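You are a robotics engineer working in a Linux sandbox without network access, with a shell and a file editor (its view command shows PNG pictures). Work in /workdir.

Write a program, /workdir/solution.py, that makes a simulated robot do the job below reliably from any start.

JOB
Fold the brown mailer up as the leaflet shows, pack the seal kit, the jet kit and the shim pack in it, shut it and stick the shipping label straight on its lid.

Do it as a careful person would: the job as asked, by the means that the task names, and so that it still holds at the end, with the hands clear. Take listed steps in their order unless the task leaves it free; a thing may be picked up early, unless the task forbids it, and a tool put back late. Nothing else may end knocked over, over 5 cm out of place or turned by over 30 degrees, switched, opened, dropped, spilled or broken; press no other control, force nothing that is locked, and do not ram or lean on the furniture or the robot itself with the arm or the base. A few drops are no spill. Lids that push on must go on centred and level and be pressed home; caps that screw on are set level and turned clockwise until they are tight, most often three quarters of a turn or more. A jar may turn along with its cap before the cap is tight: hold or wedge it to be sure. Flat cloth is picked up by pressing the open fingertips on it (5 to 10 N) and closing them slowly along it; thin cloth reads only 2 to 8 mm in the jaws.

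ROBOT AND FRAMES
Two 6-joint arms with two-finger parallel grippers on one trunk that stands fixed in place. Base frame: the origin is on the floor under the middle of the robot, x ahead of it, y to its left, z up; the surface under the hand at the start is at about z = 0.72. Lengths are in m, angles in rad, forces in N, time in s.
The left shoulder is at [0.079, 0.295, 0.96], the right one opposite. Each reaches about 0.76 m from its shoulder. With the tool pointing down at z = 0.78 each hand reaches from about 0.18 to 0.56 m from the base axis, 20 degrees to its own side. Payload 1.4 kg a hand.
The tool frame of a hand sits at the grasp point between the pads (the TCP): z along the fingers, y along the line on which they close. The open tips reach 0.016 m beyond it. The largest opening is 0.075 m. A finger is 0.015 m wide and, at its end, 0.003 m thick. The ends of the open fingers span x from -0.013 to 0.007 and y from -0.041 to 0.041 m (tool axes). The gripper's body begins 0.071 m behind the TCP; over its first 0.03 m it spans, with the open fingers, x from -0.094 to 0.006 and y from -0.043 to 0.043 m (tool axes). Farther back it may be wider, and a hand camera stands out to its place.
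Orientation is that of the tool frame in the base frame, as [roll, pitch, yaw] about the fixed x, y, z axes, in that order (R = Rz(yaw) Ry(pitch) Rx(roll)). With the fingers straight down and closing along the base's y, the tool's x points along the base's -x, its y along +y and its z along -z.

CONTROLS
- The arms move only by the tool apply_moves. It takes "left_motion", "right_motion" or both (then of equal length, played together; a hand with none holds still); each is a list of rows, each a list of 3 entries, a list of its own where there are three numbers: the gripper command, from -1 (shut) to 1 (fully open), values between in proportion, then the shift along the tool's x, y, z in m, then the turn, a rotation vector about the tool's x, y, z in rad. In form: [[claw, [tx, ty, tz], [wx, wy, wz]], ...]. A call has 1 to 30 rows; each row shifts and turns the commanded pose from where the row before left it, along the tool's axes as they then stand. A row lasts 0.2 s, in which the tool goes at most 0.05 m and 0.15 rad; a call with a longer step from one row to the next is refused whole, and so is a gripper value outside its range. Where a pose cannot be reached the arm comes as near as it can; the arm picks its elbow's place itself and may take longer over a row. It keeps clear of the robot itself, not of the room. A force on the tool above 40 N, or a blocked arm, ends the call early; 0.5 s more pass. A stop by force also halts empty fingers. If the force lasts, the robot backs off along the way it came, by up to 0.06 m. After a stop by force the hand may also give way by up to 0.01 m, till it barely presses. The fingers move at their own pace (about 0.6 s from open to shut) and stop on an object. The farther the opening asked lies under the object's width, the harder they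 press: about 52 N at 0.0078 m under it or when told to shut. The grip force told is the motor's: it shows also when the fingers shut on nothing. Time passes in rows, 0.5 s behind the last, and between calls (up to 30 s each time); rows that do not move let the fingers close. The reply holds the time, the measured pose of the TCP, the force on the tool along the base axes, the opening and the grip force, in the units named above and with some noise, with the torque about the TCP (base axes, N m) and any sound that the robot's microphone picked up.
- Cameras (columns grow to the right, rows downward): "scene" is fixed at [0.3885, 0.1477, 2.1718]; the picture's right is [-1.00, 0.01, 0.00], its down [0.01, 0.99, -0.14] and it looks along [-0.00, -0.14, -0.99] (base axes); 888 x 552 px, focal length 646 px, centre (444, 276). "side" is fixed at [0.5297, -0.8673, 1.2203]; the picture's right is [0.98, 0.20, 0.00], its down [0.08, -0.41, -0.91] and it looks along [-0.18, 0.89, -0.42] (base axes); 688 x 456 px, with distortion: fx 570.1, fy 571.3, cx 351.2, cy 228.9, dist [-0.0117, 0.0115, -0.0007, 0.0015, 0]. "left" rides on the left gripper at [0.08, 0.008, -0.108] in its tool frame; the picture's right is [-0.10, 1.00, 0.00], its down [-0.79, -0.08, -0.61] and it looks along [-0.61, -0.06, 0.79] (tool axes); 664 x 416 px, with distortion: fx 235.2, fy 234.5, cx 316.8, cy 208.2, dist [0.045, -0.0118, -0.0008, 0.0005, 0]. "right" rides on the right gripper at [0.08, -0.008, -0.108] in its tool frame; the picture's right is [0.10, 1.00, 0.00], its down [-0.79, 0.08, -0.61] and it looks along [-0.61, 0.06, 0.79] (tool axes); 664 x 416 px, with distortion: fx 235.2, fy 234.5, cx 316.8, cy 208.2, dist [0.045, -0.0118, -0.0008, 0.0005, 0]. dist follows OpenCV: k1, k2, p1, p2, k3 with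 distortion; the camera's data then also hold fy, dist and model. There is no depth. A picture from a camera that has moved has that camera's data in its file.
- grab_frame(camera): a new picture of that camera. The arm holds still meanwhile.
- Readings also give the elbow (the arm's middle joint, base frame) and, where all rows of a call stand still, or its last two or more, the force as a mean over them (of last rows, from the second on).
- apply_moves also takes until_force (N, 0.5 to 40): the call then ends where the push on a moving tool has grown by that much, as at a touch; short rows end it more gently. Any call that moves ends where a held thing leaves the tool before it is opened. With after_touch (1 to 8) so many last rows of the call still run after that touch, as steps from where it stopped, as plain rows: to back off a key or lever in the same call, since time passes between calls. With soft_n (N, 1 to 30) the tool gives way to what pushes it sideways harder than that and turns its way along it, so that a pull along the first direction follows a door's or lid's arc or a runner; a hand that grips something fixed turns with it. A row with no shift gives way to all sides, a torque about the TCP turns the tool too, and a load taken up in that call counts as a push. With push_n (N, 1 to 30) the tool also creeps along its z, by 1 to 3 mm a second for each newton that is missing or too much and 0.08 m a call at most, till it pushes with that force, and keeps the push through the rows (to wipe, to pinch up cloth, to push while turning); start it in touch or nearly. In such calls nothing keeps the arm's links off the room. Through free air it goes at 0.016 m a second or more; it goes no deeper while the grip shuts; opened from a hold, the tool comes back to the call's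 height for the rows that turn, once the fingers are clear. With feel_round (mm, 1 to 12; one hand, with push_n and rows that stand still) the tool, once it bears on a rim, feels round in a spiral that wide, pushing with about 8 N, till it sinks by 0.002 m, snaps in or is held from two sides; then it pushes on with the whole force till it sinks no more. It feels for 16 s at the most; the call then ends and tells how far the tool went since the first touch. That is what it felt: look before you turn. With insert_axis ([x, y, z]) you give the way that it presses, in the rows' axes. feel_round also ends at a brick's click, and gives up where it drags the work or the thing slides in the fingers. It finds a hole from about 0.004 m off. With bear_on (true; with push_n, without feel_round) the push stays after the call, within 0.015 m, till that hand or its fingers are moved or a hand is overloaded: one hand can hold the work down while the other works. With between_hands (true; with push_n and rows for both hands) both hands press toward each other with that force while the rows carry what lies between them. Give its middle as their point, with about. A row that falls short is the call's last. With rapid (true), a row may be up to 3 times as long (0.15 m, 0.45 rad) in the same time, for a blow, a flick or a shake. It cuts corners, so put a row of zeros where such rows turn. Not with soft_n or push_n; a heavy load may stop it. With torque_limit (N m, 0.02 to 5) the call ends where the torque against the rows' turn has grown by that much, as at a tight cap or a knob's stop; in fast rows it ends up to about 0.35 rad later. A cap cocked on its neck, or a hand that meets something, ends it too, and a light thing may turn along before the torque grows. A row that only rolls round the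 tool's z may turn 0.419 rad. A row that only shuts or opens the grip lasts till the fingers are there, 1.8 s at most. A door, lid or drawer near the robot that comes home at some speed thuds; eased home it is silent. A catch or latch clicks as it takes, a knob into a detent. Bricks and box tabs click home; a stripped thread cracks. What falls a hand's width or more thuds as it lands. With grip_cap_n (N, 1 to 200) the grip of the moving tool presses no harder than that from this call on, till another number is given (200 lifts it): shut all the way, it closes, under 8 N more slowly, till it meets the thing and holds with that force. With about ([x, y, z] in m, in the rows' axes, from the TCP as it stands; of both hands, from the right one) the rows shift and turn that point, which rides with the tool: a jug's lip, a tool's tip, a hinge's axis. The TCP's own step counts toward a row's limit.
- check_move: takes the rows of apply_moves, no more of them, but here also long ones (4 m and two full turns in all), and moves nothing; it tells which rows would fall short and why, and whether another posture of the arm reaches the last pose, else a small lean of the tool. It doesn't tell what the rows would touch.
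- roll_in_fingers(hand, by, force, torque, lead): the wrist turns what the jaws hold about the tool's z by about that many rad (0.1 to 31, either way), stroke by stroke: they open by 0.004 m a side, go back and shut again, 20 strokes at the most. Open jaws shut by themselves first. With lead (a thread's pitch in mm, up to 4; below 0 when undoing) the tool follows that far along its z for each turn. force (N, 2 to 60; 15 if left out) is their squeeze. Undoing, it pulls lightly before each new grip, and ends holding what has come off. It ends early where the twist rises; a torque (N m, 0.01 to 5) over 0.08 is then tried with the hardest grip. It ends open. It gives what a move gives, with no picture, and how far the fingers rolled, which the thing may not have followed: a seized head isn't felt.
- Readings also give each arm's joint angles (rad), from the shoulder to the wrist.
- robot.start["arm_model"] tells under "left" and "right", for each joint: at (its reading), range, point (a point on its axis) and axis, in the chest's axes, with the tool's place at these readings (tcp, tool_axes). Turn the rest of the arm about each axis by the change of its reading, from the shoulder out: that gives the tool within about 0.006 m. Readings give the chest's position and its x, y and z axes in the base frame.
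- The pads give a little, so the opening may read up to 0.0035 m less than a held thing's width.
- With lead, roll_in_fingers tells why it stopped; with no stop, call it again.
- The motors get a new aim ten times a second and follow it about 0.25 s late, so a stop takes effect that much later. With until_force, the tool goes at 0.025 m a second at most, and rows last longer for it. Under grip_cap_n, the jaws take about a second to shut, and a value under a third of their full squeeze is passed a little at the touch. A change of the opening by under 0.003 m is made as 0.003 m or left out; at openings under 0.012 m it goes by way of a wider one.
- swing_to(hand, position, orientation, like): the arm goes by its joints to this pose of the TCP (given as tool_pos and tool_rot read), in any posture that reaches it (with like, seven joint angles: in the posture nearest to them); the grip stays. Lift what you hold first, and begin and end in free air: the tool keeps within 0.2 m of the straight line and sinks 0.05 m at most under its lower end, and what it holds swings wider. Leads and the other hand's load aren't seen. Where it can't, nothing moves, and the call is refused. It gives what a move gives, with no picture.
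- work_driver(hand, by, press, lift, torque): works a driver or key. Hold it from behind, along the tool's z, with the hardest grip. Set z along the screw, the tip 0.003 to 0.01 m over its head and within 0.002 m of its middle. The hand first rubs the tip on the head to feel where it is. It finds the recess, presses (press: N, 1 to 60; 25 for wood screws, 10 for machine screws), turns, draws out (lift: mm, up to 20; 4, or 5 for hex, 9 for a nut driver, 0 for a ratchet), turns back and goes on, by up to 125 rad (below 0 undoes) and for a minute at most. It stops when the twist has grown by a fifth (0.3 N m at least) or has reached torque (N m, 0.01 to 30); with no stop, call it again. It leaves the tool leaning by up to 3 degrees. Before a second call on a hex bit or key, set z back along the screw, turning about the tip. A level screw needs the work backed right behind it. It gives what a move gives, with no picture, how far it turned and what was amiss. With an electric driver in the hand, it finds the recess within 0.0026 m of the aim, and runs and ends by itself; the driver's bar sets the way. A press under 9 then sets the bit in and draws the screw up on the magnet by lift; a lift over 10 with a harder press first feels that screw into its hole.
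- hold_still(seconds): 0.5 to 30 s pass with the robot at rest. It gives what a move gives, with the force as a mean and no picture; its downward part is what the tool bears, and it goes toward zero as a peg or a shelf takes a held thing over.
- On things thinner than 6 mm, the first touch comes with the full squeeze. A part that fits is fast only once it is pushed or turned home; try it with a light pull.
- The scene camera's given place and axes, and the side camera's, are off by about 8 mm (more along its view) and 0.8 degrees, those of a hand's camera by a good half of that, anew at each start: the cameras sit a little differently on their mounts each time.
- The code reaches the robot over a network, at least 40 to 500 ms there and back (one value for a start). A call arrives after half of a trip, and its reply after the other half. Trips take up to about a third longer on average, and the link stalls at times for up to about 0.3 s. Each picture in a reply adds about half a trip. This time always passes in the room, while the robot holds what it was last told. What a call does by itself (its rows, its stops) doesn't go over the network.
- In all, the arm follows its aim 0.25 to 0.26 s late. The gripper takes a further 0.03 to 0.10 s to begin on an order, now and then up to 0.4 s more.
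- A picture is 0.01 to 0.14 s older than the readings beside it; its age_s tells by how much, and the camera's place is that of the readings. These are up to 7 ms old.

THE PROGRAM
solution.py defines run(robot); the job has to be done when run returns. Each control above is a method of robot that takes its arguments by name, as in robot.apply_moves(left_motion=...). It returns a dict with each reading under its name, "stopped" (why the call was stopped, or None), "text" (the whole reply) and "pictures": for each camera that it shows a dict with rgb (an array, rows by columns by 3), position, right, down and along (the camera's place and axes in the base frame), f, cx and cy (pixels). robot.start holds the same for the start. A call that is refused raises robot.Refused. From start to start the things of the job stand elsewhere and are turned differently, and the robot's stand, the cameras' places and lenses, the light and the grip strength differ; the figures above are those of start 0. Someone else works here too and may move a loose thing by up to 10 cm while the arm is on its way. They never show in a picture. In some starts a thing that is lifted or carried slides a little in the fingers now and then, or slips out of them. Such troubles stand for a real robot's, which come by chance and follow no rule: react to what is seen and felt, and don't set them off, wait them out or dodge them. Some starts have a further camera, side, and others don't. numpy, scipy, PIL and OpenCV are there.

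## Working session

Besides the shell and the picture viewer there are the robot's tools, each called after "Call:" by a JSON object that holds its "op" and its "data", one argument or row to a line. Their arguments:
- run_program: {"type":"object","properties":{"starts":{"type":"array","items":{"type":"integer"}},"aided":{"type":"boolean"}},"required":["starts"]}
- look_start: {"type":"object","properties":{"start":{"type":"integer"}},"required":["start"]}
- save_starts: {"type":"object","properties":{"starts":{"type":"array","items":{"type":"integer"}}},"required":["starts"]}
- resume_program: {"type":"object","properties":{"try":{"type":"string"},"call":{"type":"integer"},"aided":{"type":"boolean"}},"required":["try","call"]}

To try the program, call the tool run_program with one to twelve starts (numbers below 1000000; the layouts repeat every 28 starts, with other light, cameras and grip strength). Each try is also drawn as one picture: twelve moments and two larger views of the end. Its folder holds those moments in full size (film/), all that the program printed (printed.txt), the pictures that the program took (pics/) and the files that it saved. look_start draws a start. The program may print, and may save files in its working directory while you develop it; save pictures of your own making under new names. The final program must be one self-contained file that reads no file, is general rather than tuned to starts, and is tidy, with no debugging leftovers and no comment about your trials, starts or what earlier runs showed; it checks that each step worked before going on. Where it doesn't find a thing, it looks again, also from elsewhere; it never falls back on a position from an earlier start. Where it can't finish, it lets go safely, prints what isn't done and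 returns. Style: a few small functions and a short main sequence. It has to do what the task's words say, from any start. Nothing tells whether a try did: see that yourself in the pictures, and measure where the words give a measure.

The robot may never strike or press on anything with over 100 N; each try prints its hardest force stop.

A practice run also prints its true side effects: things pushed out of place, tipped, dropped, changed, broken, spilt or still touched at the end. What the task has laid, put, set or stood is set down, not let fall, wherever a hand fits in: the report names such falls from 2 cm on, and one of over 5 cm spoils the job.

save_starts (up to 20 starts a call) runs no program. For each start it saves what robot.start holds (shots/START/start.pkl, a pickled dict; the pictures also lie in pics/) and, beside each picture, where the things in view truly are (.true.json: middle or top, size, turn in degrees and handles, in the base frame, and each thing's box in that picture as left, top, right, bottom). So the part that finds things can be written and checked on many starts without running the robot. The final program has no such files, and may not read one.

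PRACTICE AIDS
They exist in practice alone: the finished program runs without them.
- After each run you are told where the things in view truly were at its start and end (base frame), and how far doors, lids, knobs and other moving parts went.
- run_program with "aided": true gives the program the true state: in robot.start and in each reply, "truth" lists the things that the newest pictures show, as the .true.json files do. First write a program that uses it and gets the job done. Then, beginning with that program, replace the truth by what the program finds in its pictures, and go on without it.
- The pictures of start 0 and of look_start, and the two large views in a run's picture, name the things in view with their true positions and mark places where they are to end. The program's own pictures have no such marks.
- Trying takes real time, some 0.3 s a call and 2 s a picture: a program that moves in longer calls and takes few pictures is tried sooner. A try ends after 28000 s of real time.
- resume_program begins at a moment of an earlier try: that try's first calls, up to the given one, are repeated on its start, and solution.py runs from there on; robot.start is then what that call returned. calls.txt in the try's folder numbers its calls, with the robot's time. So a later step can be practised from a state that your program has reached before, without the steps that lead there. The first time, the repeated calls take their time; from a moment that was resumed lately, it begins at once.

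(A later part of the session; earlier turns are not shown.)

```bash
cd /workdir; cp -r src tmp/src_106; sed -n '/==== 14/,$p' runs/106_start64/log.txt | grep -v '^   ck' | sed 's/act\///' | cut -c1-170 | head -50; echo; grep -H '!!\|raise' runs/106_*/log.txt | grep -v 'heard\|held thing left' | sed 's/runs\/106_start//; s/\/log.txt//' | cut -c1-150
```

```text
==== 14 crease the tuck flap call 350 sim 893 real 2476
354 902s take_tuck:1433 R 14,51,232 e2,1,-3 F2,-4,6 w2 M7,4,1/-0 TK=2
355 906s bend_tuck/act:1493 R 12,10,201 e0,-0,1 F2,-1,6 w2 M6,6,1/-1 LID=6 TK=73
356 908s bend_tuck/act:1494 R 12,1,174 e4,2,3 F1,-1,1 w30 M6,7,1/-1 LID=10 TK=88
357 910s bend_tuck/act:1495 R 11,-24,242 e3,1,-4 F-1,3,-2 w30 M6,7,1/-1 LID=1 TK=44
358 914s bend_tuck/look:719 R 221,6,173 e1,2,3 F1,1,1 w50 L -220,-3,170 e-0,0,-0 F1,0,1 w50 M6,7,1/-1
   LOOK#29 pic108 415,2/-91.0 moved 3,2/-0.1 err -4,8/1.0 TK 53>39(44?) LID 4>3(1?) cpu 0.9
362 922s take_tuck:1433 R 30,41,203 e18,-11,-32 F3,-6,-1 w0 M8,4,1/-1 LID=6 TK=48
   raise missed the tuck flap take_tuck:1436
363 925s bend_tuck/back_off:693 R 58,50,282 e1,1,-7 F-1,-2,-2 w20 M8,4,1/-1 LID=2 TK=44
364 926s bend_tuck/back_off:695 R 58,50,282 e1,1,-7 F-0,-0,-0 w20 M8,4,1/-1
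365 930s bend_tuck/back_off:693 L -257,-10,222 e2,-3,-5 F0,-0,-1 w75 M8,4,1/-1
366 931s bend_tuck/back_off:695 L -257,-9,222 e1,-3,-5 F1,0,0 w75 M8,4,1/-1
367 934s bend_tuck/look:719 R 220,5,174 e0,1,4 F-0,1,1 w50 L -218,-3,172 e2,0,2 F-1,1,1 w50 M8,4,1/-1
   LOOK#30 pic111 415,1/-90.9 moved 0,-1/0.0 err -4,7/1.1 TK 39>38(44?) LID 3>4(2?) cpu 0.9
371 942s take_tuck:1433 R 29,37,205 e17,-12,-30 F-1,2,3 w0 M7,4,1/-1 LID=6 TK=49
   raise missed the tuck flap take_tuck:1436
372 946s bend_tuck/back_off:693 R 58,44,282 e1,-1,-6 F0,-4,-5 w20 M7,4,1/-1 LID=2 TK=44
373 947s bend_tuck/back_off:695 R 58,44,283 e1,-1,-5 F-0,0,-1 w20 M7,4,1/-1
374 950s bend_tuck/back_off:693 L -259,-5,226 e2,-1,-2 F-0,-2,-1 w75 M7,4,1/-1
375 951s bend_tuck/back_off:695 L -259,-5,226 e2,-1,-2 F-0,-2,-0 w75 M7,4,1/-1
376 954s bend_tuck/look:719 R 220,5,171 e0,2,1 F0,-2,1 w50 L -220,-3,172 e0,1,2 F-1,-1,-0 w50 M7,4,1/-1
   LOOK#31 pic114 415,1/-91.0 moved -0,0/-0.0 err -4,7/1.0 TK 38>39(44?) LID 4>4(2?) cpu 0.9
==== FAILED 14 GiveUp('the tuck flap does not fold')
380 960s back_off:693 R 260,4,224 e-1,-1,-4 F-1,-1,-1 w75 M7,4,1/-1
381 962s back_off:695 R 259,4,224 e-1,-1,-3 F-1,-0,-1 w75 M7,4,1/-1
382 965s back_off:693 L -261,-7,223 e-1,-3,-4 F0,-1,-1 w75 M7,4,1/-1
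383 966s back_off:695 L -260,-7,223 e-0,-2,-5 F1,-1,-0 w75 M7,4,1/-1
TRUTH row=90 rfe=90 F=90 rwt=93 rbe=90 B=91 riw=86 low=90 lfe=90 rw=90 lbe=90 lw=90 liw=86 lwt=93 LID=2 TK=44

54:151 !! bring_mailer/drag:950 stopped in row 18 (right hand): the force on the tool passed its limit at 40 N (the readin 
57:128 !! act/take_ear:1074  right hand out of reach, approached as far as the arm can: row 16 (row 16: the arm can't take that pose from this posture
57:   raise a move fell short act/take_ear:1074
57:261 !! act/latch_side:1249 stopped in row 11 (right hand): the force on the tool passed its limit at 40 N (the readin 
57:287 !! act/latch_side:1249  right hand out of reach, approached as far as the arm can: row 1 (row 1: the arm can't take that pose from this posture
57:   raise a move fell short act/latch_side:1249
57:   raise missed the shim pack act/fetch_kit:1390
62:199 !! fold_front_ear/act:1187 stopped in row 4 (left hand): the force on the tool passed its limit at 40 N (the readings 
64:   raise missed the tuck flap act/take_tuck:1436
64:   raise missed the tuck flap act/take_tuck:1436
65:180 !! act/overfold_front_wall:1154  the right forearm leant on something, up to 9 N
68:34 !! bring_mailer/drag:959  left hand out of reach, approached as far as the arm can: row 18 (row 18: the arm would meet the robot's body; short b
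68:   raise a move fell short bring_mailer/drag:959
70:75 !! act/straddle:1011 stopped in row 8 (left hand): the force on the tool passed its limit at 40 N (the readings 
```

```bash
cd /workdir; cat src/h_finish.py
```

```text
# ---------------------------------------------------------------- packing, shutting, labelling

SLOTS = {'seal kit': .054, 'jet kit': -.055, 'shim pack': 0}
GATE = (-.25, -.02, .12)                    # the way to and from the box leads round its left wing


def kit_grip(bot, kit):
    """How the left hand is to stand at this kit, in the kit's frame."""
    pose = bot.things[kit]
    ray = pose[:2] - shoulder(-1)
    bearing = np.degrees(np.arctan2(ray[1], ray[0])) - pose[2]
    direction = bearing - 10 + wrap(10 - bearing, 180)
    for tilt in 0, 8, 16, 24:
        for way in direction, direction + 180:
            R = heading(way, 32, tilt * np.sign(wrap(bearing - way)))
            if bot.can(-1, [at((0, 0, .12), R), at(rz(bearing) @ (.012, 0, .015), R)], pose):
                return R
    raise GiveUp(f'the {kit} is out of reach')


def fetch_kit(bot, kit):
    """Pick the kit up; gives the hand's waypoint at it."""
    gap = KITS[kit][1] + .022
    bot.stand_back([1], *bot.pose[:2])
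    bot.move(-1, bot.rise(-1, .12) + [at(GATE, across(1, 0, 32), gap)])
    R = kit_grip(bot, kit)
    bot.move(-1, [at((0, 0, .115), R, gap), at((0, 0, .115), R, gap, rows=2)], bot.things[kit])
    on_board = cv2.pointPolygonTest(place(BOARD[0], bot.things['board'])[:, :2].astype(np.float32), bot.things[kit][:2], False) > 0
    seen = confirmed(bot, kit, find_kit(bot.view(-1), kit, bot.things[kit], .03, PLANK * on_board))
    bot.things[kit] = np.array([*seen[:2], bot.things[kit][2] + wrap(seen[2] - bot.things[kit][2], 180)])
    down = at((0, 0, PLANK * on_board + .004), R, gap, pace=.01)
    bot.move(-1, [down.shifted(.03 * Z, pace=.02), down.shifted(.03 * Z, rows=2), down, replace(down, rows=3),
                  replace(down, gap=0, rows=6)], bot.things[kit], cap=15)
    if abs(bot.width(-1) - KITS[kit][1]) > .008:
        raise Upset(f'missed the {kit}')
    return down


def stow_kit(bot, kit, down):
    u, gap = SLOTS[kit], KITS[kit][1] + .007
    R, z = across(1, -12 * np.sign(u), 32), .012 if u else .016
    bot.move(-1, [down.shifted(.03 * Z, gap=0, pace=.015), down.shifted(.1 * Z, gap=0, pace=.035)], bot.things[kit])
    bot.move(-1, [at(GATE, R, 0), at((u, -.003, .105), R, 0), at((u, -.003, .105), R, 0, rows=2)])
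    bot.move(-1, [at((u, -.003, .035), R, 0, pace=.02), at((u, -.003, z), R, 0, pace=.008), at((u, -.003, z), R, 0, rows=2),
                  at((u, -.003, z), R, gap, rows=4)])
    bot.move(-1, [at((u, -.003, .04), R, gap, pace=.015), at((u, -.003, .11), R, gap), at((-.17, -.003, .12), R, gap)], cap=200)


def packed(bot, kit):
    """Whether the kit, as last seen, lies in the box."""
    u, v, _ = rz(-bot.state['yaw']) @ (bot.things[kit] - bot.pose)
    return abs(u) < .085 and abs(v) < .045


def pack(bot):
    survey(bot, *KITS)
    for kit in KITS:
        def act():
            try:
                stow_kit(bot, kit, fetch_kit(bot, kit))
            except Upset:
                if abs(bot.width(-1) - KITS[kit][1]) < .008 and not bot.arms[-1].gap:
                    bot.move(-1, [bot.here(-1, (0, 0, .02 - bot.here(-1).tip[2]), pace=.01)])
                bot.back_off()
            survey(bot, *KITS)

        bot.until(lambda: packed(bot, kit), act, [], f'the {kit} does not go in', 4)


def tuck_grip(bot, s, angle=0, gap=0, r=.044, u=.012, **options):
    return pinch('tuck', {**bot.state, 'back wall': 90, 'tuck': angle}, s * u, .2515 + r,
                 -V * cos(40) - s * U * sin(40), V * sin(40) - s * U * cos(40), gap, **options)


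def take_tuck(bot, s):
    """Hold the upright lid by its tuck flap, and press the box down by it."""
    opened = tuck_grip(bot, s, 0, .045)
    bot.move(s, bot.rise(s, .16) + [at((s * .16, 0, .26), opened.R, .045), tuck_grip(bot, s, 0, .045, .085, .045), replace(opened, rows=4),
                                    replace(opened, rows=2), tuck_grip(bot, s, rows=4), tuck_grip(bot, s, force=-8 * Z)], cap=200)
    if not .001 < bot.width(s) < .007:
        raise Upset('missed the tuck flap')


def leave_tuck(bot, s):
    bot.move(s, [tuck_grip(bot, s, rows=2), tuck_grip(bot, s, 0, .045, rows=3), tuck_grip(bot, s, 0, .045, .085, .055),
                 at((s * .2, 0, .24), along(s, 50), .05)])


def fold_wing(bot, s):
    """Sweep the wing forward with one finger, then squeeze it against the lid so that it stays folded."""
    name = HAND[s] + ' wing'

    def finger(u, v, gap=.052, z=.142, **options):
        return at((s * u, v, z), along(s, 57), gap, -V, **options)

    def arc(a):
        return finger(.0915 + .046 * cos(a) + .003 * sin(a), .0615 - .046 * sin(a) + .005 * cos(a),
                      force=-3 * (V * cos(a) + s * U * sin(a)), pace=.012)

    def squeeze(gap, u=.06, **options):
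        return finger(u, np.interp(gap, [.03, .045, OPEN], [.064, .069, .074]) - gap, gap, **options)

    def act():
        take_tuck(bot, -s)
        bot.move(s, [finger(.18, 0, z=.19), finger(.18, .078, z=.175), finger(.14, .078)])
        bot.move(s, [arc(a) for a in (0, 20, 40, 60, 75, 90)])
        bot.move(s, [squeeze(.045, .064, force=2 * (V - s * U), pace=.01), squeeze(.045, .064, force=2 * (V - s * U))])
        bot.move(s, [squeeze(gap) for gap in np.linspace(.04, .02, 5)] + [squeeze(.02, rows=4)])
        if bot.width(s) > .04:
            raise Upset('the wing is wedged between the fingers')
        bot.move(s, [squeeze(.02, rows=40)])     # the crease takes its set slowly
        bot.move(s, [squeeze(gap) for gap in (.037, .047, .06, OPEN, OPEN)] + [squeeze(OPEN, .08, z=.195, pace=.015), squeeze(OPEN, .17, z=.195)])
        bot.state[name] = 87
        leave_tuck(bot, -s)

    bot.until(lambda: bot.state[name] > 77, act, [angles(name, 0, 110), angles('lid', -20, 20)], f'the {name} does not fold')


def on_tuck(lid, tuck, r, force=0, lean=45, gap=0, height=0, finger=-V, **options):
    """A right finger pushes on the tuck flap, r from its crease."""
    tip = on_panel('tuck', {'back wall': 90, 'lid': lid, 'tuck': tuck}, .008, .2515 + r, -HALF - height)
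    return at(tip, along(1, 20, lean), gap, finger, force=-force * (V * cos(lid + tuck) + Z * sin(lid + tuck)), **options)


def lid_root(lid, force=0, height=0, **options):
    """The left fingertips push on the lid's outside, near its crease."""
    tip = on_panel('lid', {'back wall': 90, 'lid': lid}, -.012, .1556, -HALF)
    return at(tip + height * Z, along(-1, 45, -8), 0, force=-force * (Z + .5 * cos(lid) * V), **options)


def bend_tuck(bot):
    """Turn the tuck flap over and let go, so that it stays half folded."""
    upper = partial(on_tuck, finger=V)

    def act():
        take_tuck(bot, 1)
        bot.state['tuck'] = 53
        bot.move(1, [tuck_grip(bot, 1, a, force=-4 * Z) for a in np.linspace(0, 75, 6)])
        bot.move(1, [upper(2, 82, .044, 3.1, 72, .016, rows=2), upper(5, 96, .044, 4.8, 58, .03)])
        bot.move(1, [upper(0, 70, .044, 1.7, 55, .03, pace=.012), upper(0, 50, .05, 0, 45, .03), upper(0, 50, .1, 0, 45, .03)])

    bot.until(lambda: bot.state['tuck'] > 40, act, [angles('tuck', 0, 70), angles('lid', -10, 20)], 'the tuck flap does not fold')


def touch_tuck(bot, r, gap=0):
    """Set a fingertip on the half folded tuck flap."""
    lid, tuck = bot.state['lid'], min(bot.state['tuck'], 55)
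    over = on_tuck(lid, tuck, r, 0, 28, gap, .04)
    bot.move(1, bot.rise(1, over.tip[2] + .02) + [over.shifted(.02 * Z), over, replace(over, rows=2),
                                                  on_tuck(lid, tuck, r, 0, 28, gap, .002, pace=.01)])


def crease_lid(bot):
    """Push the lid half down by the root of its tuck flap and let it come back: from then on it moves easily."""
    def act():
        touch_tuck(bot, .02)
        bot.move(1, [on_tuck(a, 70, .02, 3.8, 30 + a / 3, pace=.008) for a in [*np.linspace(bot.state['lid'] + 4, 43, 4), 43]])
        bot.move(1, [on_tuck(30, 60, .02, 1.3, 38, pace=.012), on_tuck(20, 55, .02, 0, 35), on_tuck(20, 55, .02, 0, 35, height=.04)])
        bot.state.update({'lid': 20, 'tuck': 53})

    bot.until(lambda: bot.state['lid'] > 13, act, [angles('lid', 0, 50), angles('tuck', 40, 70)], 'the lid does not fold')


def shut_lid(bot):
    """The left hand holds the box down. One right finger bends the tuck flap under, and the other pushes the lid down after it."""
    def fork(lid, tuck, gap, on_flap, on_top):
        way = on_tuck(lid, tuck, .036, on_flap, min(lid + tuck, 136) / 4 + 8, gap, rows=3)
        return replace(way, force=way.force - on_top * (V * cos(lid) + Z * sin(lid)))

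    def top(lid, lean, gap, force=0, **options):
        return at(on_panel('lid', {'back wall': 90, 'lid': lid}, .008, .2235, -HALF), along(1, 20, lean), gap, V, force=-force * Z, **options)

    def act():
        rest = bot.state['lid']
        touch_tuck(bot, .036, .048)
        bot.move(1, [on_tuck(a, 64, .036, .09 * (a - rest), 20 + a / 3, .048, pace=.008) for a in np.linspace(rest, 44, 4)[1:]])
        bot.state['lid'] = 44
        bot.move(-1, [lid_root(44, rows=3).shifted((-.12, .02, .09)), lid_root(44, 0, .04), lid_root(44, 0, .04, rows=2),
                      lid_root(44, 0, .008, pace=.015), lid_root(44, 5, pace=.006)])
        for stage in [(42, 76, .048, 3, 0), (42, 90, .048, 4.5, 0), (44, 103, .042, 5, 0), (49, 110, .036, 5, 1.5),
                      (56, 111, .036, 4.5, 2.5), (63, 110, .036, 4.5, 2.5), (70, 108, .036, 4, 2.5)]:
            bot.go({1: [fork(*stage)], -1: [lid_root(max(stage[0], 47), 7, rows=3)]})
        for lid, lean, gap, force in (71, 28, .042, 3), (75, 15, .055, 4), (90, 15, .055, 6):
            bot.go({1: [top(lid, lean, gap, force, rows=3)], -1: [lid_root(lid, 5, rows=3)]})
        bot.state.update({'lid': 90, 'tuck': 90, 'left wing': 90, 'right wing': 90})
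        bot.go({1: [top(90, 15, .055, 12, rows=3), top(90, 15, .055, 12, rows=25)], -1: [lid_root(90, rows=2), lid_root(90, 0, .08)]})
        bot.move(1, [top(90, 15, .055, rows=3), top(90, 15, .055).shifted(.05 * Z, pace=.01)])

    choices = [[{'lid': lid, 'tuck': 55} for lid in range(0, 91, 5)] + [{'lid': lid, 'tuck': 95} for lid in range(70, 91, 5)]]
    bot.until(lambda: bot.state['lid'] > 84 and bot.state['tuck'] > 75, act, choices, 'the lid does not stay shut', 4)


LABEL_SPOT = np.array([.02, 0, 90])         # the label's pose on the lid, as the leaflet shows it


def label_grip(x, z, gap, pitch, yaw, **options):
    return at((x, 0, z), rz(yaw) @ level(pitch), gap, **options)


def peel_label(bot):
    """Pinch the label where it stands out from the feeder, and lift it off. Gives the fingers' pitch and yaw against it."""
    def ways(pitch, yaw):
        return [label_grip(x, FEEDER_TOP + z, gap, pitch, yaw, **options) for x, z, gap, options in [
            (-.065, .09, .03, {}), (-.065, .015, .03, {}), (-.033, 0, .03, {'pace': .012}), (-.033, 0, .03, {'rows': 3}),
            (-.033, 0, 0, {'rows': 4}), (-.04, .015, 0, {'pace': .005}), (-.05, .09, 0, {})]]

    ray = bot.things['label'][:2] - shoulder(1)
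    stand = (*bot.things['label'][:2], np.degrees(np.arctan2(ray[1], ray[0])))
    over = at((-.03, 0, FEEDER_TOP + .09), heading(0, np.interp(np.linalg.norm(ray), [.45, .6], [20, 40])), .03)
    bot.move(1, bot.rise(1, .17, stand) + [over, replace(over, rows=2)], stand)
    seen = confirmed(bot, 'label', find_label(bot.view(1), bot.things['label'], .03, 18))
    grips = sorted(((pitch, yaw) for pitch in (25, 32, 40, 46) for yaw in range(0, -41, -10)), key=lambda g: g[0] - g[1])
    grip = next((grip for grip in grips if bot.can(1, ways(*grip), seen)), None)
    if grip is None:
        raise GiveUp('the label is out of reach')
    bot.move(1, ways(*grip), seen, cap=200)
    return grip


def on_lid(bot):
    return np.array([*place((*LABEL_SPOT[:2], 0), bot.pose)[:2], bot.state['yaw'] + LABEL_SPOT[2]])


def fetch_label(bot):
    """Bring the label over the lid and square its free end to it. Gives the hand's waypoints, and the pose to lead them by."""
    def hold(x, z, gap=0, steeper=0, **options):
        return label_grip(x, LID_TOP + z, gap, pitch + steeper, yaw, **options)

    bot.stand_back([-1], *bot.pose[:2])
    peeled, yaw = peel_label(bot)
    pitch = max(peeled + 8, 36)
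    yaw *= cos(peeled) * cos(pitch)
    free_end = rectangle(.008, .024, -.03, .03)
    free_end[:, 2] = LID_TOP + .025 - free_end[:, 1] * sin(yaw) * sin(pitch) / cos(pitch)
    pose = target = on_lid(bot)
    bot.move(1, [hold(-.033, .09)], pose)
    for _ in range(3):
        bot.move(1, [hold(-.033, .07, pace=.015), hold(-.033, .07, rows=3)], pose)
        seen = find_label(bot.view(), target, .03, 24, 'card', free_end, 2, .6)
        if seen is None:
            break
        aside = rz(-target[2])[1] @ (place(free_end.mean(0), target) - place(free_end.mean(0), seen))
        pose = np.array([*place((0, aside, 0), pose)[:2], pose[2] + target[2] - seen[2]])
        if abs(aside) < .004 and abs(target[2] - seen[2]) < 2.5:
            break
    return hold, pose


def dab(v, z=0, force=0, u=0, **options):
    return at((LABEL_SPOT[0] + u, v, LID_TOP + z), along(-1, 50, -22, 25), 0, force=-force * Z, **options)


def wipe(v, z=0, force=0, drag=0, **options):
    return at((LABEL_SPOT[0], v, LID_TOP + z), along(1, 25, 0, 45), 0, force=-force * Z - drag * V, **options)


def lay_label(bot, hold, pose):
    """The right hand lays the label on; the left presses it down and holds it while the right slides out."""
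    bot.move(1, [hold(-.03, .025, pace=.008), hold(-.033, .004, pace=.006), hold(-.033, .004, rows=3)], pose)
    bot.move(-1, [dab(.035, .06), dab(.035, .015), dab(.035, pace=.008), dab(.035, 0, 8, rows=3), dab(.035, .01, rows=2),
                  dab(.018, .01), dab(.018, rows=2), dab(.018, 0, 8, rows=3), dab(.018, .01, rows=2),
                  dab(0, .01), dab(0, rows=2), dab(0, 0, 14, rows=3)])
    bot.move(1, [hold(-.033, .006, .01, rows=3), hold(-.055, .006, .01, 4, pace=.005), hold(-.055, .006, .01, 4, rows=3)], pose)
    bot.move(1, [hold(-.07, .006, .01, 12, pace=.01), hold(-.07, .025, .01, 12), hold(-.07, .035, .01, 12).shifted(-.07 * V)], pose)
    bot.move(1, [wipe(-.04, .06).shifted(.07 * U)])
    bot.move(-1, [dab(0, rows=3), dab(0, .02, pace=.01)])


def wipe_label(bot):
    bot.move(-1, [dab(0, .05, u=-.08), dab(0, .012, u=-.08), dab(0, u=-.08, pace=.008), dab(0, 0, 15, u=-.08)])
    bot.move(1, [wipe(.02, .05), wipe(.035, .015), wipe(.035, pace=.008), wipe(.035, 0, 6), wipe(-.041, 0, 6, 5, pace=.008),
                 wipe(-.041, 0, 6, 5, rows=2), wipe(-.041, rows=2), wipe(-.041, .06)])
    bot.move(-1, [dab(0, u=-.08, rows=3), dab(0, .08, u=-.15)])


def stick_label(bot):
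    seen = None
    for _ in range(4):
        wiped = True
        try:
            if seen is None:
                lay_label(bot, *fetch_label(bot))
            wipe_label(bot)
        except Upset:
            wiped = False
            bot.back_off()
        bot.look(angles('lid', 60, 95))
        seen = find_label(bot.view(), on_lid(bot), .05, 30, 'card', LABEL + LID_TOP * Z)
        if seen is None:
            survey(bot, 'label')
        elif wiped:
            break
    if seen is None or not near(seen, on_lid(bot), .015, 6):
        raise GiveUp('the label does not lie straight on the lid')


# ---------------------------------------------------------------- the job

def both_sides(step):
    return lambda bot: [step(bot, s) for s in HAND]


STEPS = [
    ('find the things', size_up),
    ('slide the board out of the way', park_board),
    ('lay the blank square', lambda bot: bring_mailer(bot, np.clip(table_front(bot) + .15, .31, .335))),
    ('crease the inner walls', both_sides(bend_inner_wall)),
    ('fold the back ears', both_sides(fold_back_ear)),
    ('crease the back wall', crease_back_wall),
    ('fold the front wall', fold_front_wall),
    ('fold the front ears', both_sides(fold_front_ear)),
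    ('square the blank again', lambda bot: bring_mailer(bot, .395, rolling_y(bot))),
    ('roll the left side', fold_left_side),
    ('roll the right side', fold_right_side),
    ('stand the box ready', lambda bot: (bring_box(bot), seat_walls(bot))),
    ('pack the kits', pack),
    ('fold the wings', both_sides(fold_wing)),
    ('crease the tuck flap', bend_tuck),
    ('crease the lid', crease_lid),
    ('shut the lid', shut_lid),
    ('stick the label on', stick_label),
    ('put the board back', put_board_back)]


def work(bot, steps):
    for i, (_, step) in enumerate(steps):
        try:
            step(bot)
        except (GiveUp, Upset, bot.robot.Refused) as reason:
            bot.back_off()
            print(f'Stopped: {reason}. Not done:', '; '.join(name for name, _ in steps[i:]))
            return


def run(robot):
    bot = Bot(robot)
    work(bot, STEPS[:-1])
    work(bot, STEPS[-1:])
```

```bash
cd /workdir; for f in runs/09[35]_*/log.txt runs/106_*/log.txt; do sed -n '/==== 14/,/==== 15/p' $f | grep -o 'TK=[0-9]*\|TK [0-9>]*([0-9?]*)' | tr '\n' ' ' | cut -c1-60 | sed 's/TK[= ]//g' | tr '\n' '|'; done; echo; echo; grep -B3 -A6 '^199 !!' runs/106_start62/log.txt | sed 's/act\///' | cut -c1-150; echo; for s in 52 53 54 55 57 59 64 65 67 68 70; do sed -n '/==== 7/,/==== 8/p' runs/106_start$s/log.txt | grep ':118[67]' | awk '{printf "%s %s %s %s %s | ", $4,$6,$7,$9,$10}'; echo; done | cut -c1-220
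```

```text
75 102 52 53>47(52?) |76 105 52 53>47(52?) |75 104 53 53>48(53?) |72 95 48 53>47(48?) |74 101 50 53>46(50?) |72 96 48 53>47(48?) |2 73 101 50 53>43(50?) |72 96 48 53>49(48?) |74 100 50 53>42(50?) |73 99 50 53>45(50?) |76 101 52 53>43(52?) |2 73 102 51 53>49(51?) |74 97 49 53>46(49?) |2 74 104 52 53>51(52?) |74 104 52 53>48(52?) |75 94 48 53>46(48?) |75 101 50 53>46(50?) |75 96 48 53>42(48?) |2 77 104 52 53>47(52?) |72 98 50 53>44(50?) |1 75 103 52 53>52(52?) |75 101 51 53>46(51?) |76 102 52 53>46(52?) |2 74 100 50 53>45(50?) |74 98 49 53>43(49?) |73 99 50 53>44(50?) |74 100 51 53>45(51?) |75 100 49 53>47(49?) |2 73 88 44 53>39(44?) 48 44 39>38(44|2 74 100 50 53>47(50?) |74 102 51 53>46(51?) |74 104 52 53>51(52?) |2 74 100 50 53>47(50?) |

==== 7 fold the front ears call 193 sim 395 real 954
197 402s press:977 L -153,-1,3 e2,-1,0 F-0,-2,13 w30 M-0,9,1/0
198 407s fold_front_ear/act:1186 R 121,-85,53 e-2,0,2 F1,-2,0 w75 M-0,9,1/0
199 !! fold_front_ear/act:1187 stopped in row 4 (left hand): the force on the tool passed its limit at 40 N (the readings 
201 UPSET fold_front_ear/act:1187 stopped in row 4 (left hand): the force  M1,4,2/-2 rfe=21
202 413s fold_front_ear/back_off:693 R 142,-59,125 e1,-0,-1 F0,1,-1 w23 M1,4,2/-2 rfe=5
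203 414s fold_front_ear/back_off:695 R 142,-60,169 e1,-1,-1 F0,0,-2 w23 M1,4,2/-2
204 417s fold_front_ear/back_off:693 L -155,-14,70 e-2,-1,-3 F0,1,-2 w65 M-9,4,2/-3
205 418s fold_front_ear/back_off:695 L -154,-14,166 e-0,-1,-4 F-1,-1,-2 w65 M-9,4,2/-3
206 424s fold_front_ear/look:719 R 220,3,169 e-0,-2,-1 F-1,-1,0 w50 L -219,-7,170 e1,-2,-0 F2,-1,-0 w50 M-9,4,2/-3

R e1,3,3 F1,-2,1 M-2,12,1/0  | R e6,-4,0 F3,-1,1 M-2,6,3/-2/T1 rfe=26 | L e-1,1,1 F2,1,0 M-2,12,1/1  | L e-10,-10,-3 F-3,-4,-0 M-5,-4,2/4 lfe=28 | 
R e-1,1,1 F-2,3,-1 M-0,11,1/0  | R e4,-2,2 F4,-2,3 M-0,7,2/-2 rfe=25 | L e-2,1,3 F0,-1,1 M0,11,1/-1  | L e-4,-3,3 F-4,-1,2 M-0,6,2/1 lfe=25 | 
R e-1,-1,2 F0,1,2 M-0,16,1/0  | R e6,-8,-1 F3,-5,3 M2,5,3/-3/T1 rfe=28 | L e1,1,4 F-0,-2,3 M-1,16,1/1  | L e-5,-1,2 F-4,-2,2 M-1,12,2/2 lfe=25 | 
R e-2,1,1 F-0,-0,1 M3,3,1/-0  | R e0,-0,-0 F2,-5,-0 M3,2,2/-0 rfe=24 | L e2,-0,0 F-0,-1,1 M2,2,1/0  | L e1,-1,-0 F2,-1,-2 M3,2,2/0 lfe=23 | 
R e-2,-0,3 F0,1,1 M1,16,1/-0  | R e4,-2,4 F3,-1,2 M-0,12,2/-1/T1 rfe=25 | L e2,3,2 F-1,0,1 M0,15,1/-0  | L e-3,1,0 F1,1,-1 M1,15,3/-0/T1 lfe=23 | 
R e-0,-0,2 F-1,-0,2 M4,2,1/-0  | R e8,-9,-2 F2,-3,0 M6,-10,2/-3/T1 rfe=28 | L e0,2,1 F1,0,2 M4,2,1/-0  | L e-4,-4,-0 F1,-2,1 M3,-3,3/1/T1 lfe=25 | 
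R e-1,-1,2 F-2,3,-0 M6,3,1/-1  | R e0,-1,0 F0,-4,0 M6,2,2/-1 rfe=24 | L e0,1,-0 F0,1,1 M5,3,1/-0  | L e-4,-5,-3 F-1,-2,1 M5,-4,3/2/T1 lfe=26 | 
R e-3,-1,3 F-1,2,0 M-4,-8,1/1  | R e3,-7,2 F3,-3,2 M-4,-14,2/-2 rfe=26 | L e1,2,-2 F0,-1,2 M-5,-8,1/0  | L e-2,-3,-2 F0,-2,1 M-5,-9,2/1/T1 lfe=25 | 
R e-1,1,1 F0,-1,2 M3,2,1/0  | R e5,-9,-2 F1,-2,0 M4,-9,2/-4 rfe=27 | L e1,2,1 F1,-0,2 M4,2,1/0  | L e-4,-6,1 F-1,0,3 M3,-5,3/2/T1 lfe=26 | 
R e-3,0,1 F-0,-1,2 M-3,-3,1/1  | R e-2,-1,1 F2,-3,2 M-3,-4,2/1/T1 rfe=24 | L e1,3,1 F1,1,2 M-3,-3,1/1  | L e-6,-0,0 F-3,-1,-2 M-3,-6,2/2/T1 lfe=25 | 
R e-1,1,3 F-0,0,0 M3,17,1/0  | R e0,-0,1 F1,-1,0 M3,16,2/-1 rfe=24 | L e2,-2,2 F0,-0,2 M2,17,1/-0  | L e1,-5,-0 F0,-1,0 M3,13,2/2 lfe=25 | 
```

```bash
cd /workdir; f=runs/106_start57/log.txt; head -8 $f | cut -c1-200; awk '$1>=120 && $1<=150 || /LOOK#(1[0-2]) /' $f | grep -v '^   ck' | sed 's/act\///' | cut -c1-160 | head -24; echo ...; sed -n '/==== 10/,/==== 11/p' $f | grep -v '^   ck' | sed 's/act\///; s/fold_right_side\///' | cut -c1-165 | head -70
```

```text
==== 0 find the things call 0 sim 0 real 0
1 4s size_up/calibrate:789 R 250,-1,170 e-0,-1,-0 F-0,-0,-1 w75 L -249,-1,170 e1,-1,-0 F1,-0,-0 w75 M-66,28,1/7
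5 10s size_up/calibrate:789 R 210,-23,111 e1,-1,1 F0,-1,0 w75 L -91,9,109 e-1,-1,-1 F-1,-0,1 w75 M15,6,1/1
8 13s size_up/calibrate:789 R 250,93,121 e-1,-2,1 F1,-2,0 w75 L -107,133,121 e-0,2,1 F-0,-2,1 w75 M15,6,1/1
11 18s size_up/calibrate:789 R 213,97,200 e1,-2,-0 F0,-3,0 w75 L -66,126,202 e1,-2,2 F-1,-3,-1 w75 M15,6,1/1
14 22s size_up/calibrate:789 R 204,29,219 e-0,0,-1 F1,2,0 w75 L -75,58,218 e-0,0,-2 F-0,1,0 w75 M15,6,1/1
17 29s size_up/survey:812 R 168,-101,250 e1,-0,0 F2,-1,-2 w50 L -54,-74,250 e-2,1,0 F-1,-1,-1 w50 M3,17,1/0
    find_label scene pic12 537,-315/31
120 277s fold_over:1041 L -77,91,45 e9,1,4 F-3,-3,-1 w38 M2,17,1/-1 lbe=96
121 279s fold_over:1045 L -52,90,33 e7,0,-0 F-2,-0,4 w38 M2,17,1/-1 lbe=137
122 281s fold_over:1046 L -45,90,11 e-0,0,4 F-2,-3,9 w38 M2,17,1/-1 lbe=172
123 283s fold_over:1047 L -59,89,98 e0,-1,-5 F-1,-4,-0 w38 M2,17,1/-1 lbe=94
124 288s fold_back_ear/look:719 R 217,-14,168 e-2,-0,-2 F-0,1,-1 w50 L -220,13,170 e0,-1,-0 F1,-1,0 w50 M2,17,1/-1
   LOOK#10 pic47 342,79/-86.4 moved 0,-1/-0.0 err -17,1/0.6 lbe 92>91(94) cpu 1.1
128 !! take_ear:1074  right hand out of reach, approached as far as the arm can: row 16 (row 16: the arm can't take that pose from this posture; short by 0.004 
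130 UPSET take_ear:1074 a move fell short M2,17,1/-1
131 301s crease_back_wall/back_off:693 R 87,120,98 e-9,14,-18 F1,-2,-3 w75 M1,16,2/0 rbe=89
132 302s crease_back_wall/back_off:695 R 79,135,165 e-17,29,-5 F2,-3,-1 w75 M1,16,2/0
133 306s crease_back_wall/back_off:693 L -257,14,228 e3,-1,1 F0,-3,-2 w75 M1,16,2/0
134 307s crease_back_wall/back_off:695 L -259,13,228 e1,-1,1 F1,-1,-0 w75 M1,16,2/0
135 311s crease_back_wall/look:719 R 217,-9,172 e-2,5,2 F-0,4,1 w50 L -219,15,171 e0,1,1 F-1,0,1 w50 M1,16,2/0
   LOOK#11 pic50 341,80/-85.9 moved -1,1/0.5 err -17,1/0.1 B 0>-0(-0?) rbe 95>90(89) lbe 91>96(94) cpu 1.6
139 320s take_ear:1074 R 96,100,30 e-3,0,-9 F3,-7,-1 w2 M4,28,6/-0/T2
140 323s crease_back_wall/act:1101 R 110,49,40 e11,-10,-15 F-2,7,-2 w3 M-14,39,26/-1/T14 B=35
141 329s take_ear:1074 L -99,59,57 e-0,-1,2 F-2,-2,0 w2 M3,-2,9/-0/T6 rbe=90 B=31 lbe=90
142 332s crease_back_wall/act:1105 R 101,47,47 e2,-13,-9 F-0,-3,-1 w2 L -100,54,57 e-1,-6,1 F-1,-2,2 w2 M2,-6,13/1/T6
143 334s leave_ear:1084 R 108,30,106 e-1,1,1 F-2,2,-1 w30 M2,-4,10/2/T5
144 337s crease_back_wall/act:1107 L -98,21,42 e0,-3,2 F0,-0,8 w2 M2,-6,2/-1 B=84
145 339s crease_back_wall/act:1108 R 200,21,140 e-0,0,-0 F0,-5,-1 w60 M2,-6,2/-1
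146 341s crease_back_wall/act:1109 L -100,48,44 e-1,-8,-11 F-2,-5,0 w2 M1,-11,2/0 B=40
147 343s leave_ear:1084 L -110,29,103 e-1,2,-2 F0,3,-1 w30 M1,-11,2/0 B=38
148 348s crease_back_wall/look:719 R 220,-1,171 e-0,-1,1 F-0,-1,-1 w50 L -220,1,170 e0,1,-0 F1,-2,0 w50 M1,-11,2/0
...
==== 10 roll the right side call 241 sim 594 real 1471
245 604s take_wall:1291 L -98,6,36 e3,1,1 F-1,-1,2 w9 M2,17,2/-1 B=87
246 608s carry_box:1302 L -92,9,36 e9,4,1 F3,0,1 w9 M10,18,1/-1 lwt=80 liw=100
247 609s act:1316 L -91,8,34 e10,3,-1 F2,4,7 w9 M10,18,1/-1
248 611s look:719 R 220,-0,170 e0,-0,0 F-0,-0,-0 w50 M10,18,1/-1
   LOOK#22 pic80 396,102/-90.5 moved 1,-9/-0.5 err -17,1/0.5 cpu 0.3
251 619s roll_side:1233 R 193,-15,31 e-7,0,7 F2,-1,-2 w0 L -99,5,35 e11,2,-0 F-0,2,5 w9 M1,17,2/-0 row=6 rwt=5 riw=53
252 622s roll_side:1236 R 116,4,100 e-8,-4,4 F1,-1,1 w30 L -98,5,35 e12,2,-0 F-0,2,6 w9 M1,17,1/-0 row=61 rwt=10 riw=75
253 624s roll_side:1236 R 104,2,75 e1,-6,-7 F2,-0,3 w60 L -97,5,35 e12,2,-0 F-0,0,3 w9 M1,17,1/-0 row=72 riw=99
254 626s roll_side:1236 R 94,4,63 e3,-4,7 F2,-4,10 w65 L -98,5,35 e12,2,-0 F-0,1,4 w9 M1,17,1/-0 row=84 riw=106 rbe=119
255 627s roll_side:1236 R 83,12,62 e-9,4,31 F1,-6,17 w52 L -103,6,34 e6,3,-1 F2,4,2 w9 M-2,22,1/3 row=85 rwt=3 riw=112
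256 628s roll_side:1236 R 84,30,72 e-15,22,50 F6,-8,17 w22 L -108,6,34 e2,3,-1 F0,3,3 w9 M-9,27,1/5 rfe=94 row=90 rwt=6 riw=111
257 636s roll_side:1238 R 84,42,73 e-18,20,53 F6,-10,18 w16 M-10,28,1/6 rfe=99 riw=114 rbe=113
258 638s act:1320 L -109,8,36 e0,5,1 F0,2,-1 w10 M-10,28,2/6 rfe=90 rwt=11 riw=141 rbe=90
259 641s act:1322 R 66,59,68 e-36,37,48 F-1,-2,12 w12 L -127,10,38 e-17,7,3 F-5,0,2 w11 M-32,39,4/9/T1 rwt=12 lwt=83 liw=97
260 642s act:1324 L -127,7,32 e-17,4,-3 F-4,2,4 w11 M-30,38,2/9
261 !! latch_side:1249 stopped in row 11 (right hand): the force on the tool passed its limit at 40 N (the readin 
263 UPSET latch_side:1249 stopped in row 11 (right hand): the forc M-18,34,3/6/T1 rwt=50 riw=123
264 652s back_off:693 R 81,-7,75 e2,1,-2 F-1,3,-2 w43 M-16,29,2/4 row=79 rwt=27 riw=88
265 653s back_off:695 R 82,-9,166 e3,-0,-4 F1,1,-3 w43 M-16,29,2/4 F=88 riw=84 B=90
266 656s back_off:693 L -111,-29,91 e0,0,-2 F3,3,-2 w34 M-15,29,1/4 lwt=81
267 658s back_off:695 L -113,-32,163 e-2,-2,-7 F-0,1,-1 w34 M-15,29,1/4
268 662s look:719 R 220,1,169 e-0,-1,-1 F-1,-1,-0 w50 L -219,-4,171 e1,-2,1 F-0,3,0 w50 M-15,29,1/4 row=51
   LOOK#23 pic83 409,17/-86.5 moved 13,17/4.0 err -16,2/0.5 row 90>49(51) rwt 85>45(26) riw 95>62(84) B 90>89(90?) cpu 0.9
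272 672s take_wall:1291 L -100,5,36 e1,0,1 F-1,-0,2 w10 M1,16,2/-0 liw=99
273 676s carry_box:1302 L -95,6,35 e6,1,-1 F2,1,1 w10 M8,17,1/0
274 677s act:1316 L -94,6,33 e7,1,-2 F0,0,7 w10 M8,17,1/0
275 679s look:719 R 219,-1,168 e-1,-1,-2 F-0,-1,-0 w50 M8,17,1/0
   LOOK#24 pic85 396,104/-90.0 moved 1,-7/-0.0 err -16,1/-0.0 cpu 0.3
278 686s roll_side:1233 R 140,-3,56 e2,-1,0 F1,-1,2 w68 L -100,4,34 e9,1,-1 F0,1,4 w9 M1,16,1/0 riw=88
279 687s roll_side:1236 R 91,4,67 e-10,-3,5 F2,-2,1 w48 L -104,3,33 e4,-0,-2 F-1,3,5 w10 M-6,19,1/2 rfe=96 row=74 rwt=22 riw=92 rbe=97
280 689s roll_side:1236 R 80,5,61 e-2,-2,11 F4,-4,8 w46 L -104,3,33 e4,-1,-2 F-1,1,6 w10 M-6,19,1/2 rfe=92 row=86 rwt=12 riw=107 rbe=113
281 690s roll_side:1236 R 82,12,59 e-10,4,28 F1,-6,14 w51 L -106,2,33 e2,-1,-2 F1,-0,5 w10 M-6,21,1/3 row=84 rwt=9 riw=111 rbe=109
282 692s roll_side:1236 R 82,22,40 e-16,14,19 F-1,-2,4 w19 L -115,3,32 e-6,-0,-3 F-2,0,6 w10 M-15,26,1/5 rfe=90 row=90 rwt=36 riw=130 rbe=90
283 695s roll_side:1238 R 87,24,33 e-15,2,13 F-1,-5,5 w9 M-14,25,1/5 rwt=57 riw=122
284 696s act:1320 L -113,4,33 e-5,1,-2 F-0,2,-1 w10 M-13,25,2/4
285 700s act:1322 R 83,29,33 e-19,7,13 F-1,-2,7 w9 L -116,11,36 e-8,7,1 F-3,1,0 w10 M-17,31,2/4 rwt=59
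286 701s act:1324 L -115,8,32 e-6,5,-3 F-0,4,7 w10 M-16,30,1/4
287 !! latch_side:1249  right hand out of reach, approached as far as the arm can: row 1 (row 1: the arm can't take that pose from this posture; short by 0.0 m and 0
   raise a move fell short latch_side:1249
289 UPSET latch_side:1249 a move fell short M-16,31,2/4 rwt=51
290 708s back_off:693 R 83,-17,86 e1,0,-0 F2,-3,-0 w42 M-14,27,2/2 row=54 rwt=32 riw=84
291 710s back_off:695 R 84,-20,168 e1,-3,-2 F-1,2,-2 w42 M-14,27,2/2
292 713s back_off:693 L -108,-28,89 e3,1,-3 F2,2,-2 w34 M-12,27,1/2 lwt=80
293 715s back_off:695 L -111,-31,165 e-1,-2,-5 F-1,-0,-2 w34 M-12,27,1/2
294 719s look:719 R 219,-1,171 e-1,-1,1 F0,-1,-1 w50 L -220,-1,172 e0,-1,2 F1,-2,-0 w50 M-12,27,1/2 row=51
   LOOK#25 pic88 407,14/-87.4 moved 11,14/2.6 err -16,2/0.6 row 90>50(51) rwt 85>45(32) riw 95>65(84) B 90>90(90?) cpu 1.0
298 729s take_wall:1291 L -101,4,38 e0,-1,3 F-0,-1,1 w10 M1,16,2/-1 liw=101
299 733s carry_box:1302 L -93,10,37 e8,5,2 F1,1,1 w10 M10,22,1/0
300 734s act:1316 L -93,8,35 e8,3,0 F1,-1,8 w10 M9,21,1/0
301 737s look:719 R 221,-1,169 e1,-1,-0 F-0,-0,-0 w50 M9,21,1/0
   LOOK#26 pic90 400,103/-89.9 moved 5,-8/0.1 err -16,1/0.1 cpu 0.3
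304 743s roll_side:1233 R 137,-3,55 e2,-1,1 F1,-1,2 w68 L -99,3,36 e10,3,0 F1,2,5 w10 M1,16,1/-0 riw=86
305 745s roll_side:1236 R 92,4,67 e-9,-3,5 F2,-1,0 w48 L -101,2,35 e8,1,0 F1,0,7 w10 M-2,16,1/1 rfe=92 row=76 rwt=27 rbe=94
306 747s roll_side:1236 R 84,3,44 e2,-5,-5 F4,-4,2 w45 L -101,1,35 e8,1,0 F-1,0,7 w10 M-2,16,1/1 rfe=89 row=86 rwt=34 riw=105 rbe=89
307 748s roll_side:1236 R 112,-1,22 e20,-9,-9 F-1,-1,2 w50 L -103,2,35 e6,1,0 F0,2,5 w10 M-1,15,1/1 row=90 rwt=47 riw=125
308 750s roll_side:1236 R 100,5,21 e2,-3,-1 F-1,1,1 w20 L -102,1,35 e7,1,0 F0,-0,6 w10 M1,16,1/1 rwt=50
309 754s roll_side:1238 R 98,20,23 e-4,-2,3 F1,-2,2 w9 M-2,17,2/2 rwt=58 riw=122
310 755s act:1320 L -105,2,36 e4,2,1 F-0,-1,-0 w10 M-3,18,2/2
311 758s act:1322 R 89,24,22 e-13,2,2 F-2,-0,2 w9 L -111,4,36 e-2,4,1 F-3,-0,1 w10 M-11,22,2/2/T1
312 759s act:1324 L -110,2,35 e-1,2,-0 F-2,-2,8 w10 M-11,22,2/2/T1
313 763s latch_side:1249 R 89,22,18 e-13,-0,3 F-3,-1,15 w15 TAB 92.81,2.18 o89.8 t69.4 B89.5? F88.6? gap 15.0>14.6 g0 M-10,20,1/2 rwt=69 riw=107
314 765s latch_side:1254 R 89,25,22 e-13,3,7 F-2,-2,2 w13 TAB 95.00,2.19 o89.9 t68.2 B89.5? F88.6? gap 12.6>12.6 g0 M-10,20,1/2 riw=110
315 768s latch_side:1256 R 91,18,15 e-11,-4,0 F-3,0,20 w12 TAB 95.07,2.03 o89.9 t69.6 B89.5? F88.6? gap 12.6>12.3 g0 M-10,20,1/2
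316 770s latch_side:1254 R 90,25,22 e-12,3,7 F-2,-3,4 w12 TAB 95.12,2.15 o89.9 t68.5 B89.5? F88.6? gap 11.9>12.3 g0 M-10,20,1/2
317 773s latch_side:1256 R 91,19,15 e-11,-3,0 F-3,-2,24 w12 TAB 95.19,2.03 o89.8 t69.7 B89.5? F88.6? gap 11.9>12.0 g0 M-10,20,1/2
318 776s latch_side:1254 R 90,26,22 e-12,4,7 F-2,-3,4 w11 TAB 96.49,2.07 o90.0 t68.9 B89.5? F88.6? gap 11.2>10.9 g0 M-10,20,1/3
319 !! latch_side:1256  heard: click, click
319 778s latch_side:1256 R 92,19,14 e-10,-3,-1 F-2,-1,22 w11 TAB 97.26,0.72 o89.7 t81.1 B89.5? F88.6? gap 11.2>10.9 g0 M-10,20,1/3 rwt=81 riw=99
320 781s latch_side:1258 R 90,21,15 e-12,-1,0 F-3,-1,21 w15 TAB 96.24,0.70 o89.7 t81.3 B89.5? F88.6? gap 15.0>14.6 g0 M-10,20,1/3
```

```bash
cd /workdir; for s in 21 22 28 30 32 33 35 38; do sed -n '/==== 7/,/==== 8/p' runs/095_start$s/log.txt | grep 'fold_front_ear/act' | grep -v ':11[0-9][0-9] . [-0-9,]* e[-0-9,]* F[-0-9,]* w30' | awk '{printf "%s %s %s %s | ", $4,$6,$9,$10}'; echo; done | cut -c1-240; cat dev/rol | head -30; dev/rol 106 10 | cut -c1-250
```

```text
R e2,1,-1 M-5,-3,1/1  | R e7,-7,-3 M-3,-10,4/-1/T1 row=-2 | R e-6,-3,-5 M-3,-8,2/-0 row=0 | L e0,2,2 M-4,-4,1/1  | L e-6,-7,-1 M-5,-14,2/4/T1 lfe=27 | L e11,-3,-1 M-6,-10,2/3 lfe=166 | 
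R e1,1,2 M4,2,1/-0  | R e7,-10,1 M5,-10,4/-4/T1 row=-2 | R e-9,-2,-1 M9,-5,2/-2 F=88 | L e1,-1,1 M2,2,1/-0  | L e-5,-7,-1 M3,-7,3/2/T1 lfe=27 | L e10,-5,-2 M2,-5,2/2 lfe=166 | 
R e1,3,4 M7,13,1/-0  | R e6,-5,3 M7,8,3/-2/T1 row=-2 | R e-7,-2,1 M7,9,1/-1 F=87 | L e3,4,0 M6,13,1/-0  | L e-2,-5,-1 M5,8,2/2/T1 lfe=25 | L e8,-3,-3 M5,8,1/1 lfe=165 | 
R e2,1,3 M0,5,1/0  | R e7,-8,2 M2,-5,4/-2/T1 rfe=26 | R e-10,-4,-1 M3,-2,2/-1 F=88 | L e-0,1,2 M-1,5,1/1  | L e-10,-11,-2 M-4,-9,2/4/T1 lfe=28 | L e11,-4,-3 M-5,-5,2/3 lfe=166 | 
R e1,0,0 M4,-8,2/-1  | R e8,-11,-1 M5,-19,4/-4/T1 rfe=27 | R e-11,-3,-3 M7,-14,2/-2 F=88 | L e1,0,3 M4,-8,1/-0  | L e-8,-10,-1 M2,-23,3/5/T1 lfe=28 | L e19,-1,-0 M-1,-17,2/3 lfe=166 | 
R e-1,2,1 M-2,-4,1/0  | R e0,-4,0 M-2,-7,3/-1/T1 rfe=25 | R e-3,-2,-2 M-2,-7,1/-1 rfe=165 | L e0,1,2 M-2,-4,1/0  | L e-9,-11,-2 M-4,-16,2/4/T1 lfe=28 | L e12,-5,-1 M-6,-13,2/2 lfe=166 | 
R e1,3,2 M1,5,1/-0  | R e9,-8,-1 M2,-6,4/-3/T1 rfe=28 | R e-7,-3,-4 M3,-3,2/-2 rfe=166 | L e1,1,0 M0,4,1/-0  | L e-9,-13,-2 M-2,-12,3/5/T1 lfe=29 | L e12,-5,-3 M-5,-4,2/2 lfe=167 | 
R e1,0,1 M-0,14,1/0  | R e8,-13,-1 M2,2,4/-3/T1 row=-2 | R e-7,-5,-4 M3,5,2/-2 row=0 | L e0,2,3 M-1,14,1/0  | L e-10,-11,-1 M-3,-0,3/4/T1 lfe=28 | L e13,-3,-1 M-7,6,2/1 lfe=165 | L e1,5,5 M-0,14,1/0 lfe=65 | L e6,3,6 M-0,14,2/0 lfe=164 | 
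#!/usr/bin/env python3
"""dev/rol RUN step: the roll, call by call: slide v of the mailer, top/inner"""
import sys,glob,re
for f in sorted(glob.glob(f'/workdir/runs/{sys.argv[1]}_start*/log.txt'),key=lambda f:int(re.search(r'start(\d+)',f)[1])):
    t=open(f).read(); k=sys.argv[2]
    if f'==== {k} ' not in t: continue
    cur={}; o=[]; m0=None; on=False; s='l' if k=='9' else 'r'
    for l in t.split('\n'):
        if l.startswith('==== '):
            if on: break
            on=l.startswith(f'==== {k} ')
        if not re.match(r'\d+ (\d+s|UPSET)',l): continue
        cur.update(re.findall(r' (\w+)=(-?\d+)',l)); m=re.search(r' M(-?\d+),(-?\d+),-?\d+/(-?\d+)',l)
        if on and m and ('roll_side' in l or 'latch' in l):
            m=[int(x) for x in m.groups()]; m0=m0 or m
            if 'latch' in l: last=re.search(r' t([\d.]+) B([\d.]+)',l); last=last and last.groups(); continue
            o.append(f"{m[1]-m0[1]:+d}:{cur.get(s+'wt')}/{cur.get(s+'iw')}"+('!' if 'UPSET' in l else ''))
    print(re.search(r'start(\d+)',f)[1],' '.join(o[2:]),'F',cur.get('F'),'end t,B',locals().get('last')); last=None
52 +1:35/60 +1:45/87 +1:59/115 +1:54/119 +4:58/121 F 87 end t,B ('82.2', '86.2')
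53 +0:41/49 +0:58/75 +0:73/100 +0:67/105 +4:67/113 F 88 end t,B ('83.6', '86.2')
54 +0:30/60 +0:43/87 +0:56/111 +0:54/119 +5:58/121 F 88 end t,B ('83.6', '87.4')
55 +1:20/73 +1:15/108 +1:20/137 +2:43/127 +5:57/122 F 88 end t,B ('90.0', '89.3')
57 +0:10/99 +0:10/106 +5:3/112 +10:6/111 +11:6/114 -1:27/88 +2:22/92 +2:12/107 +4:9/111 +9:36/130 +8:57/122 -1:32/86 -1:27/86 -1:34/105 -2:47/125 -1:50/125 +0:58/122 F 88 end t,B ('79.5', '89.5')
59 +1:26/68 +1:26/98 +1:28/132 +1:38/129 +4:57/122 F 88 end t,B ('82.2', '88.5')
62 +0:32/63 +0:30/96 +0:41/126 +1:43/126 +5:58/122 F 87 end t,B ('81.0', '87.5')
64 +0:25/72 +0:19/104 +0:25/134 +0:43/126 +3:58/122 F 87 end t,B ('85.4', '88.8')
65 +1:50/44 +1:65/70 +1:82/86 +3:72/100 +6:68/112 F 88 end t,B ('91.3', '86.8')
67 +0:26/68 +0:26/97 +0:31/132 +2:42/126 +4:58/122 F 88 end t,B ('89.8', '86.3')
68 +0:37/60 +0:48/83 +0:60/108 +0:58/117 +2:58/121 F 88 end t,B ('89.5', '87.1')
70 +1:35/62 +1:37/91 +1:51/115 +1:51/121 +6:58/121 F 88 end t,B ('83.9', '88.1')
```

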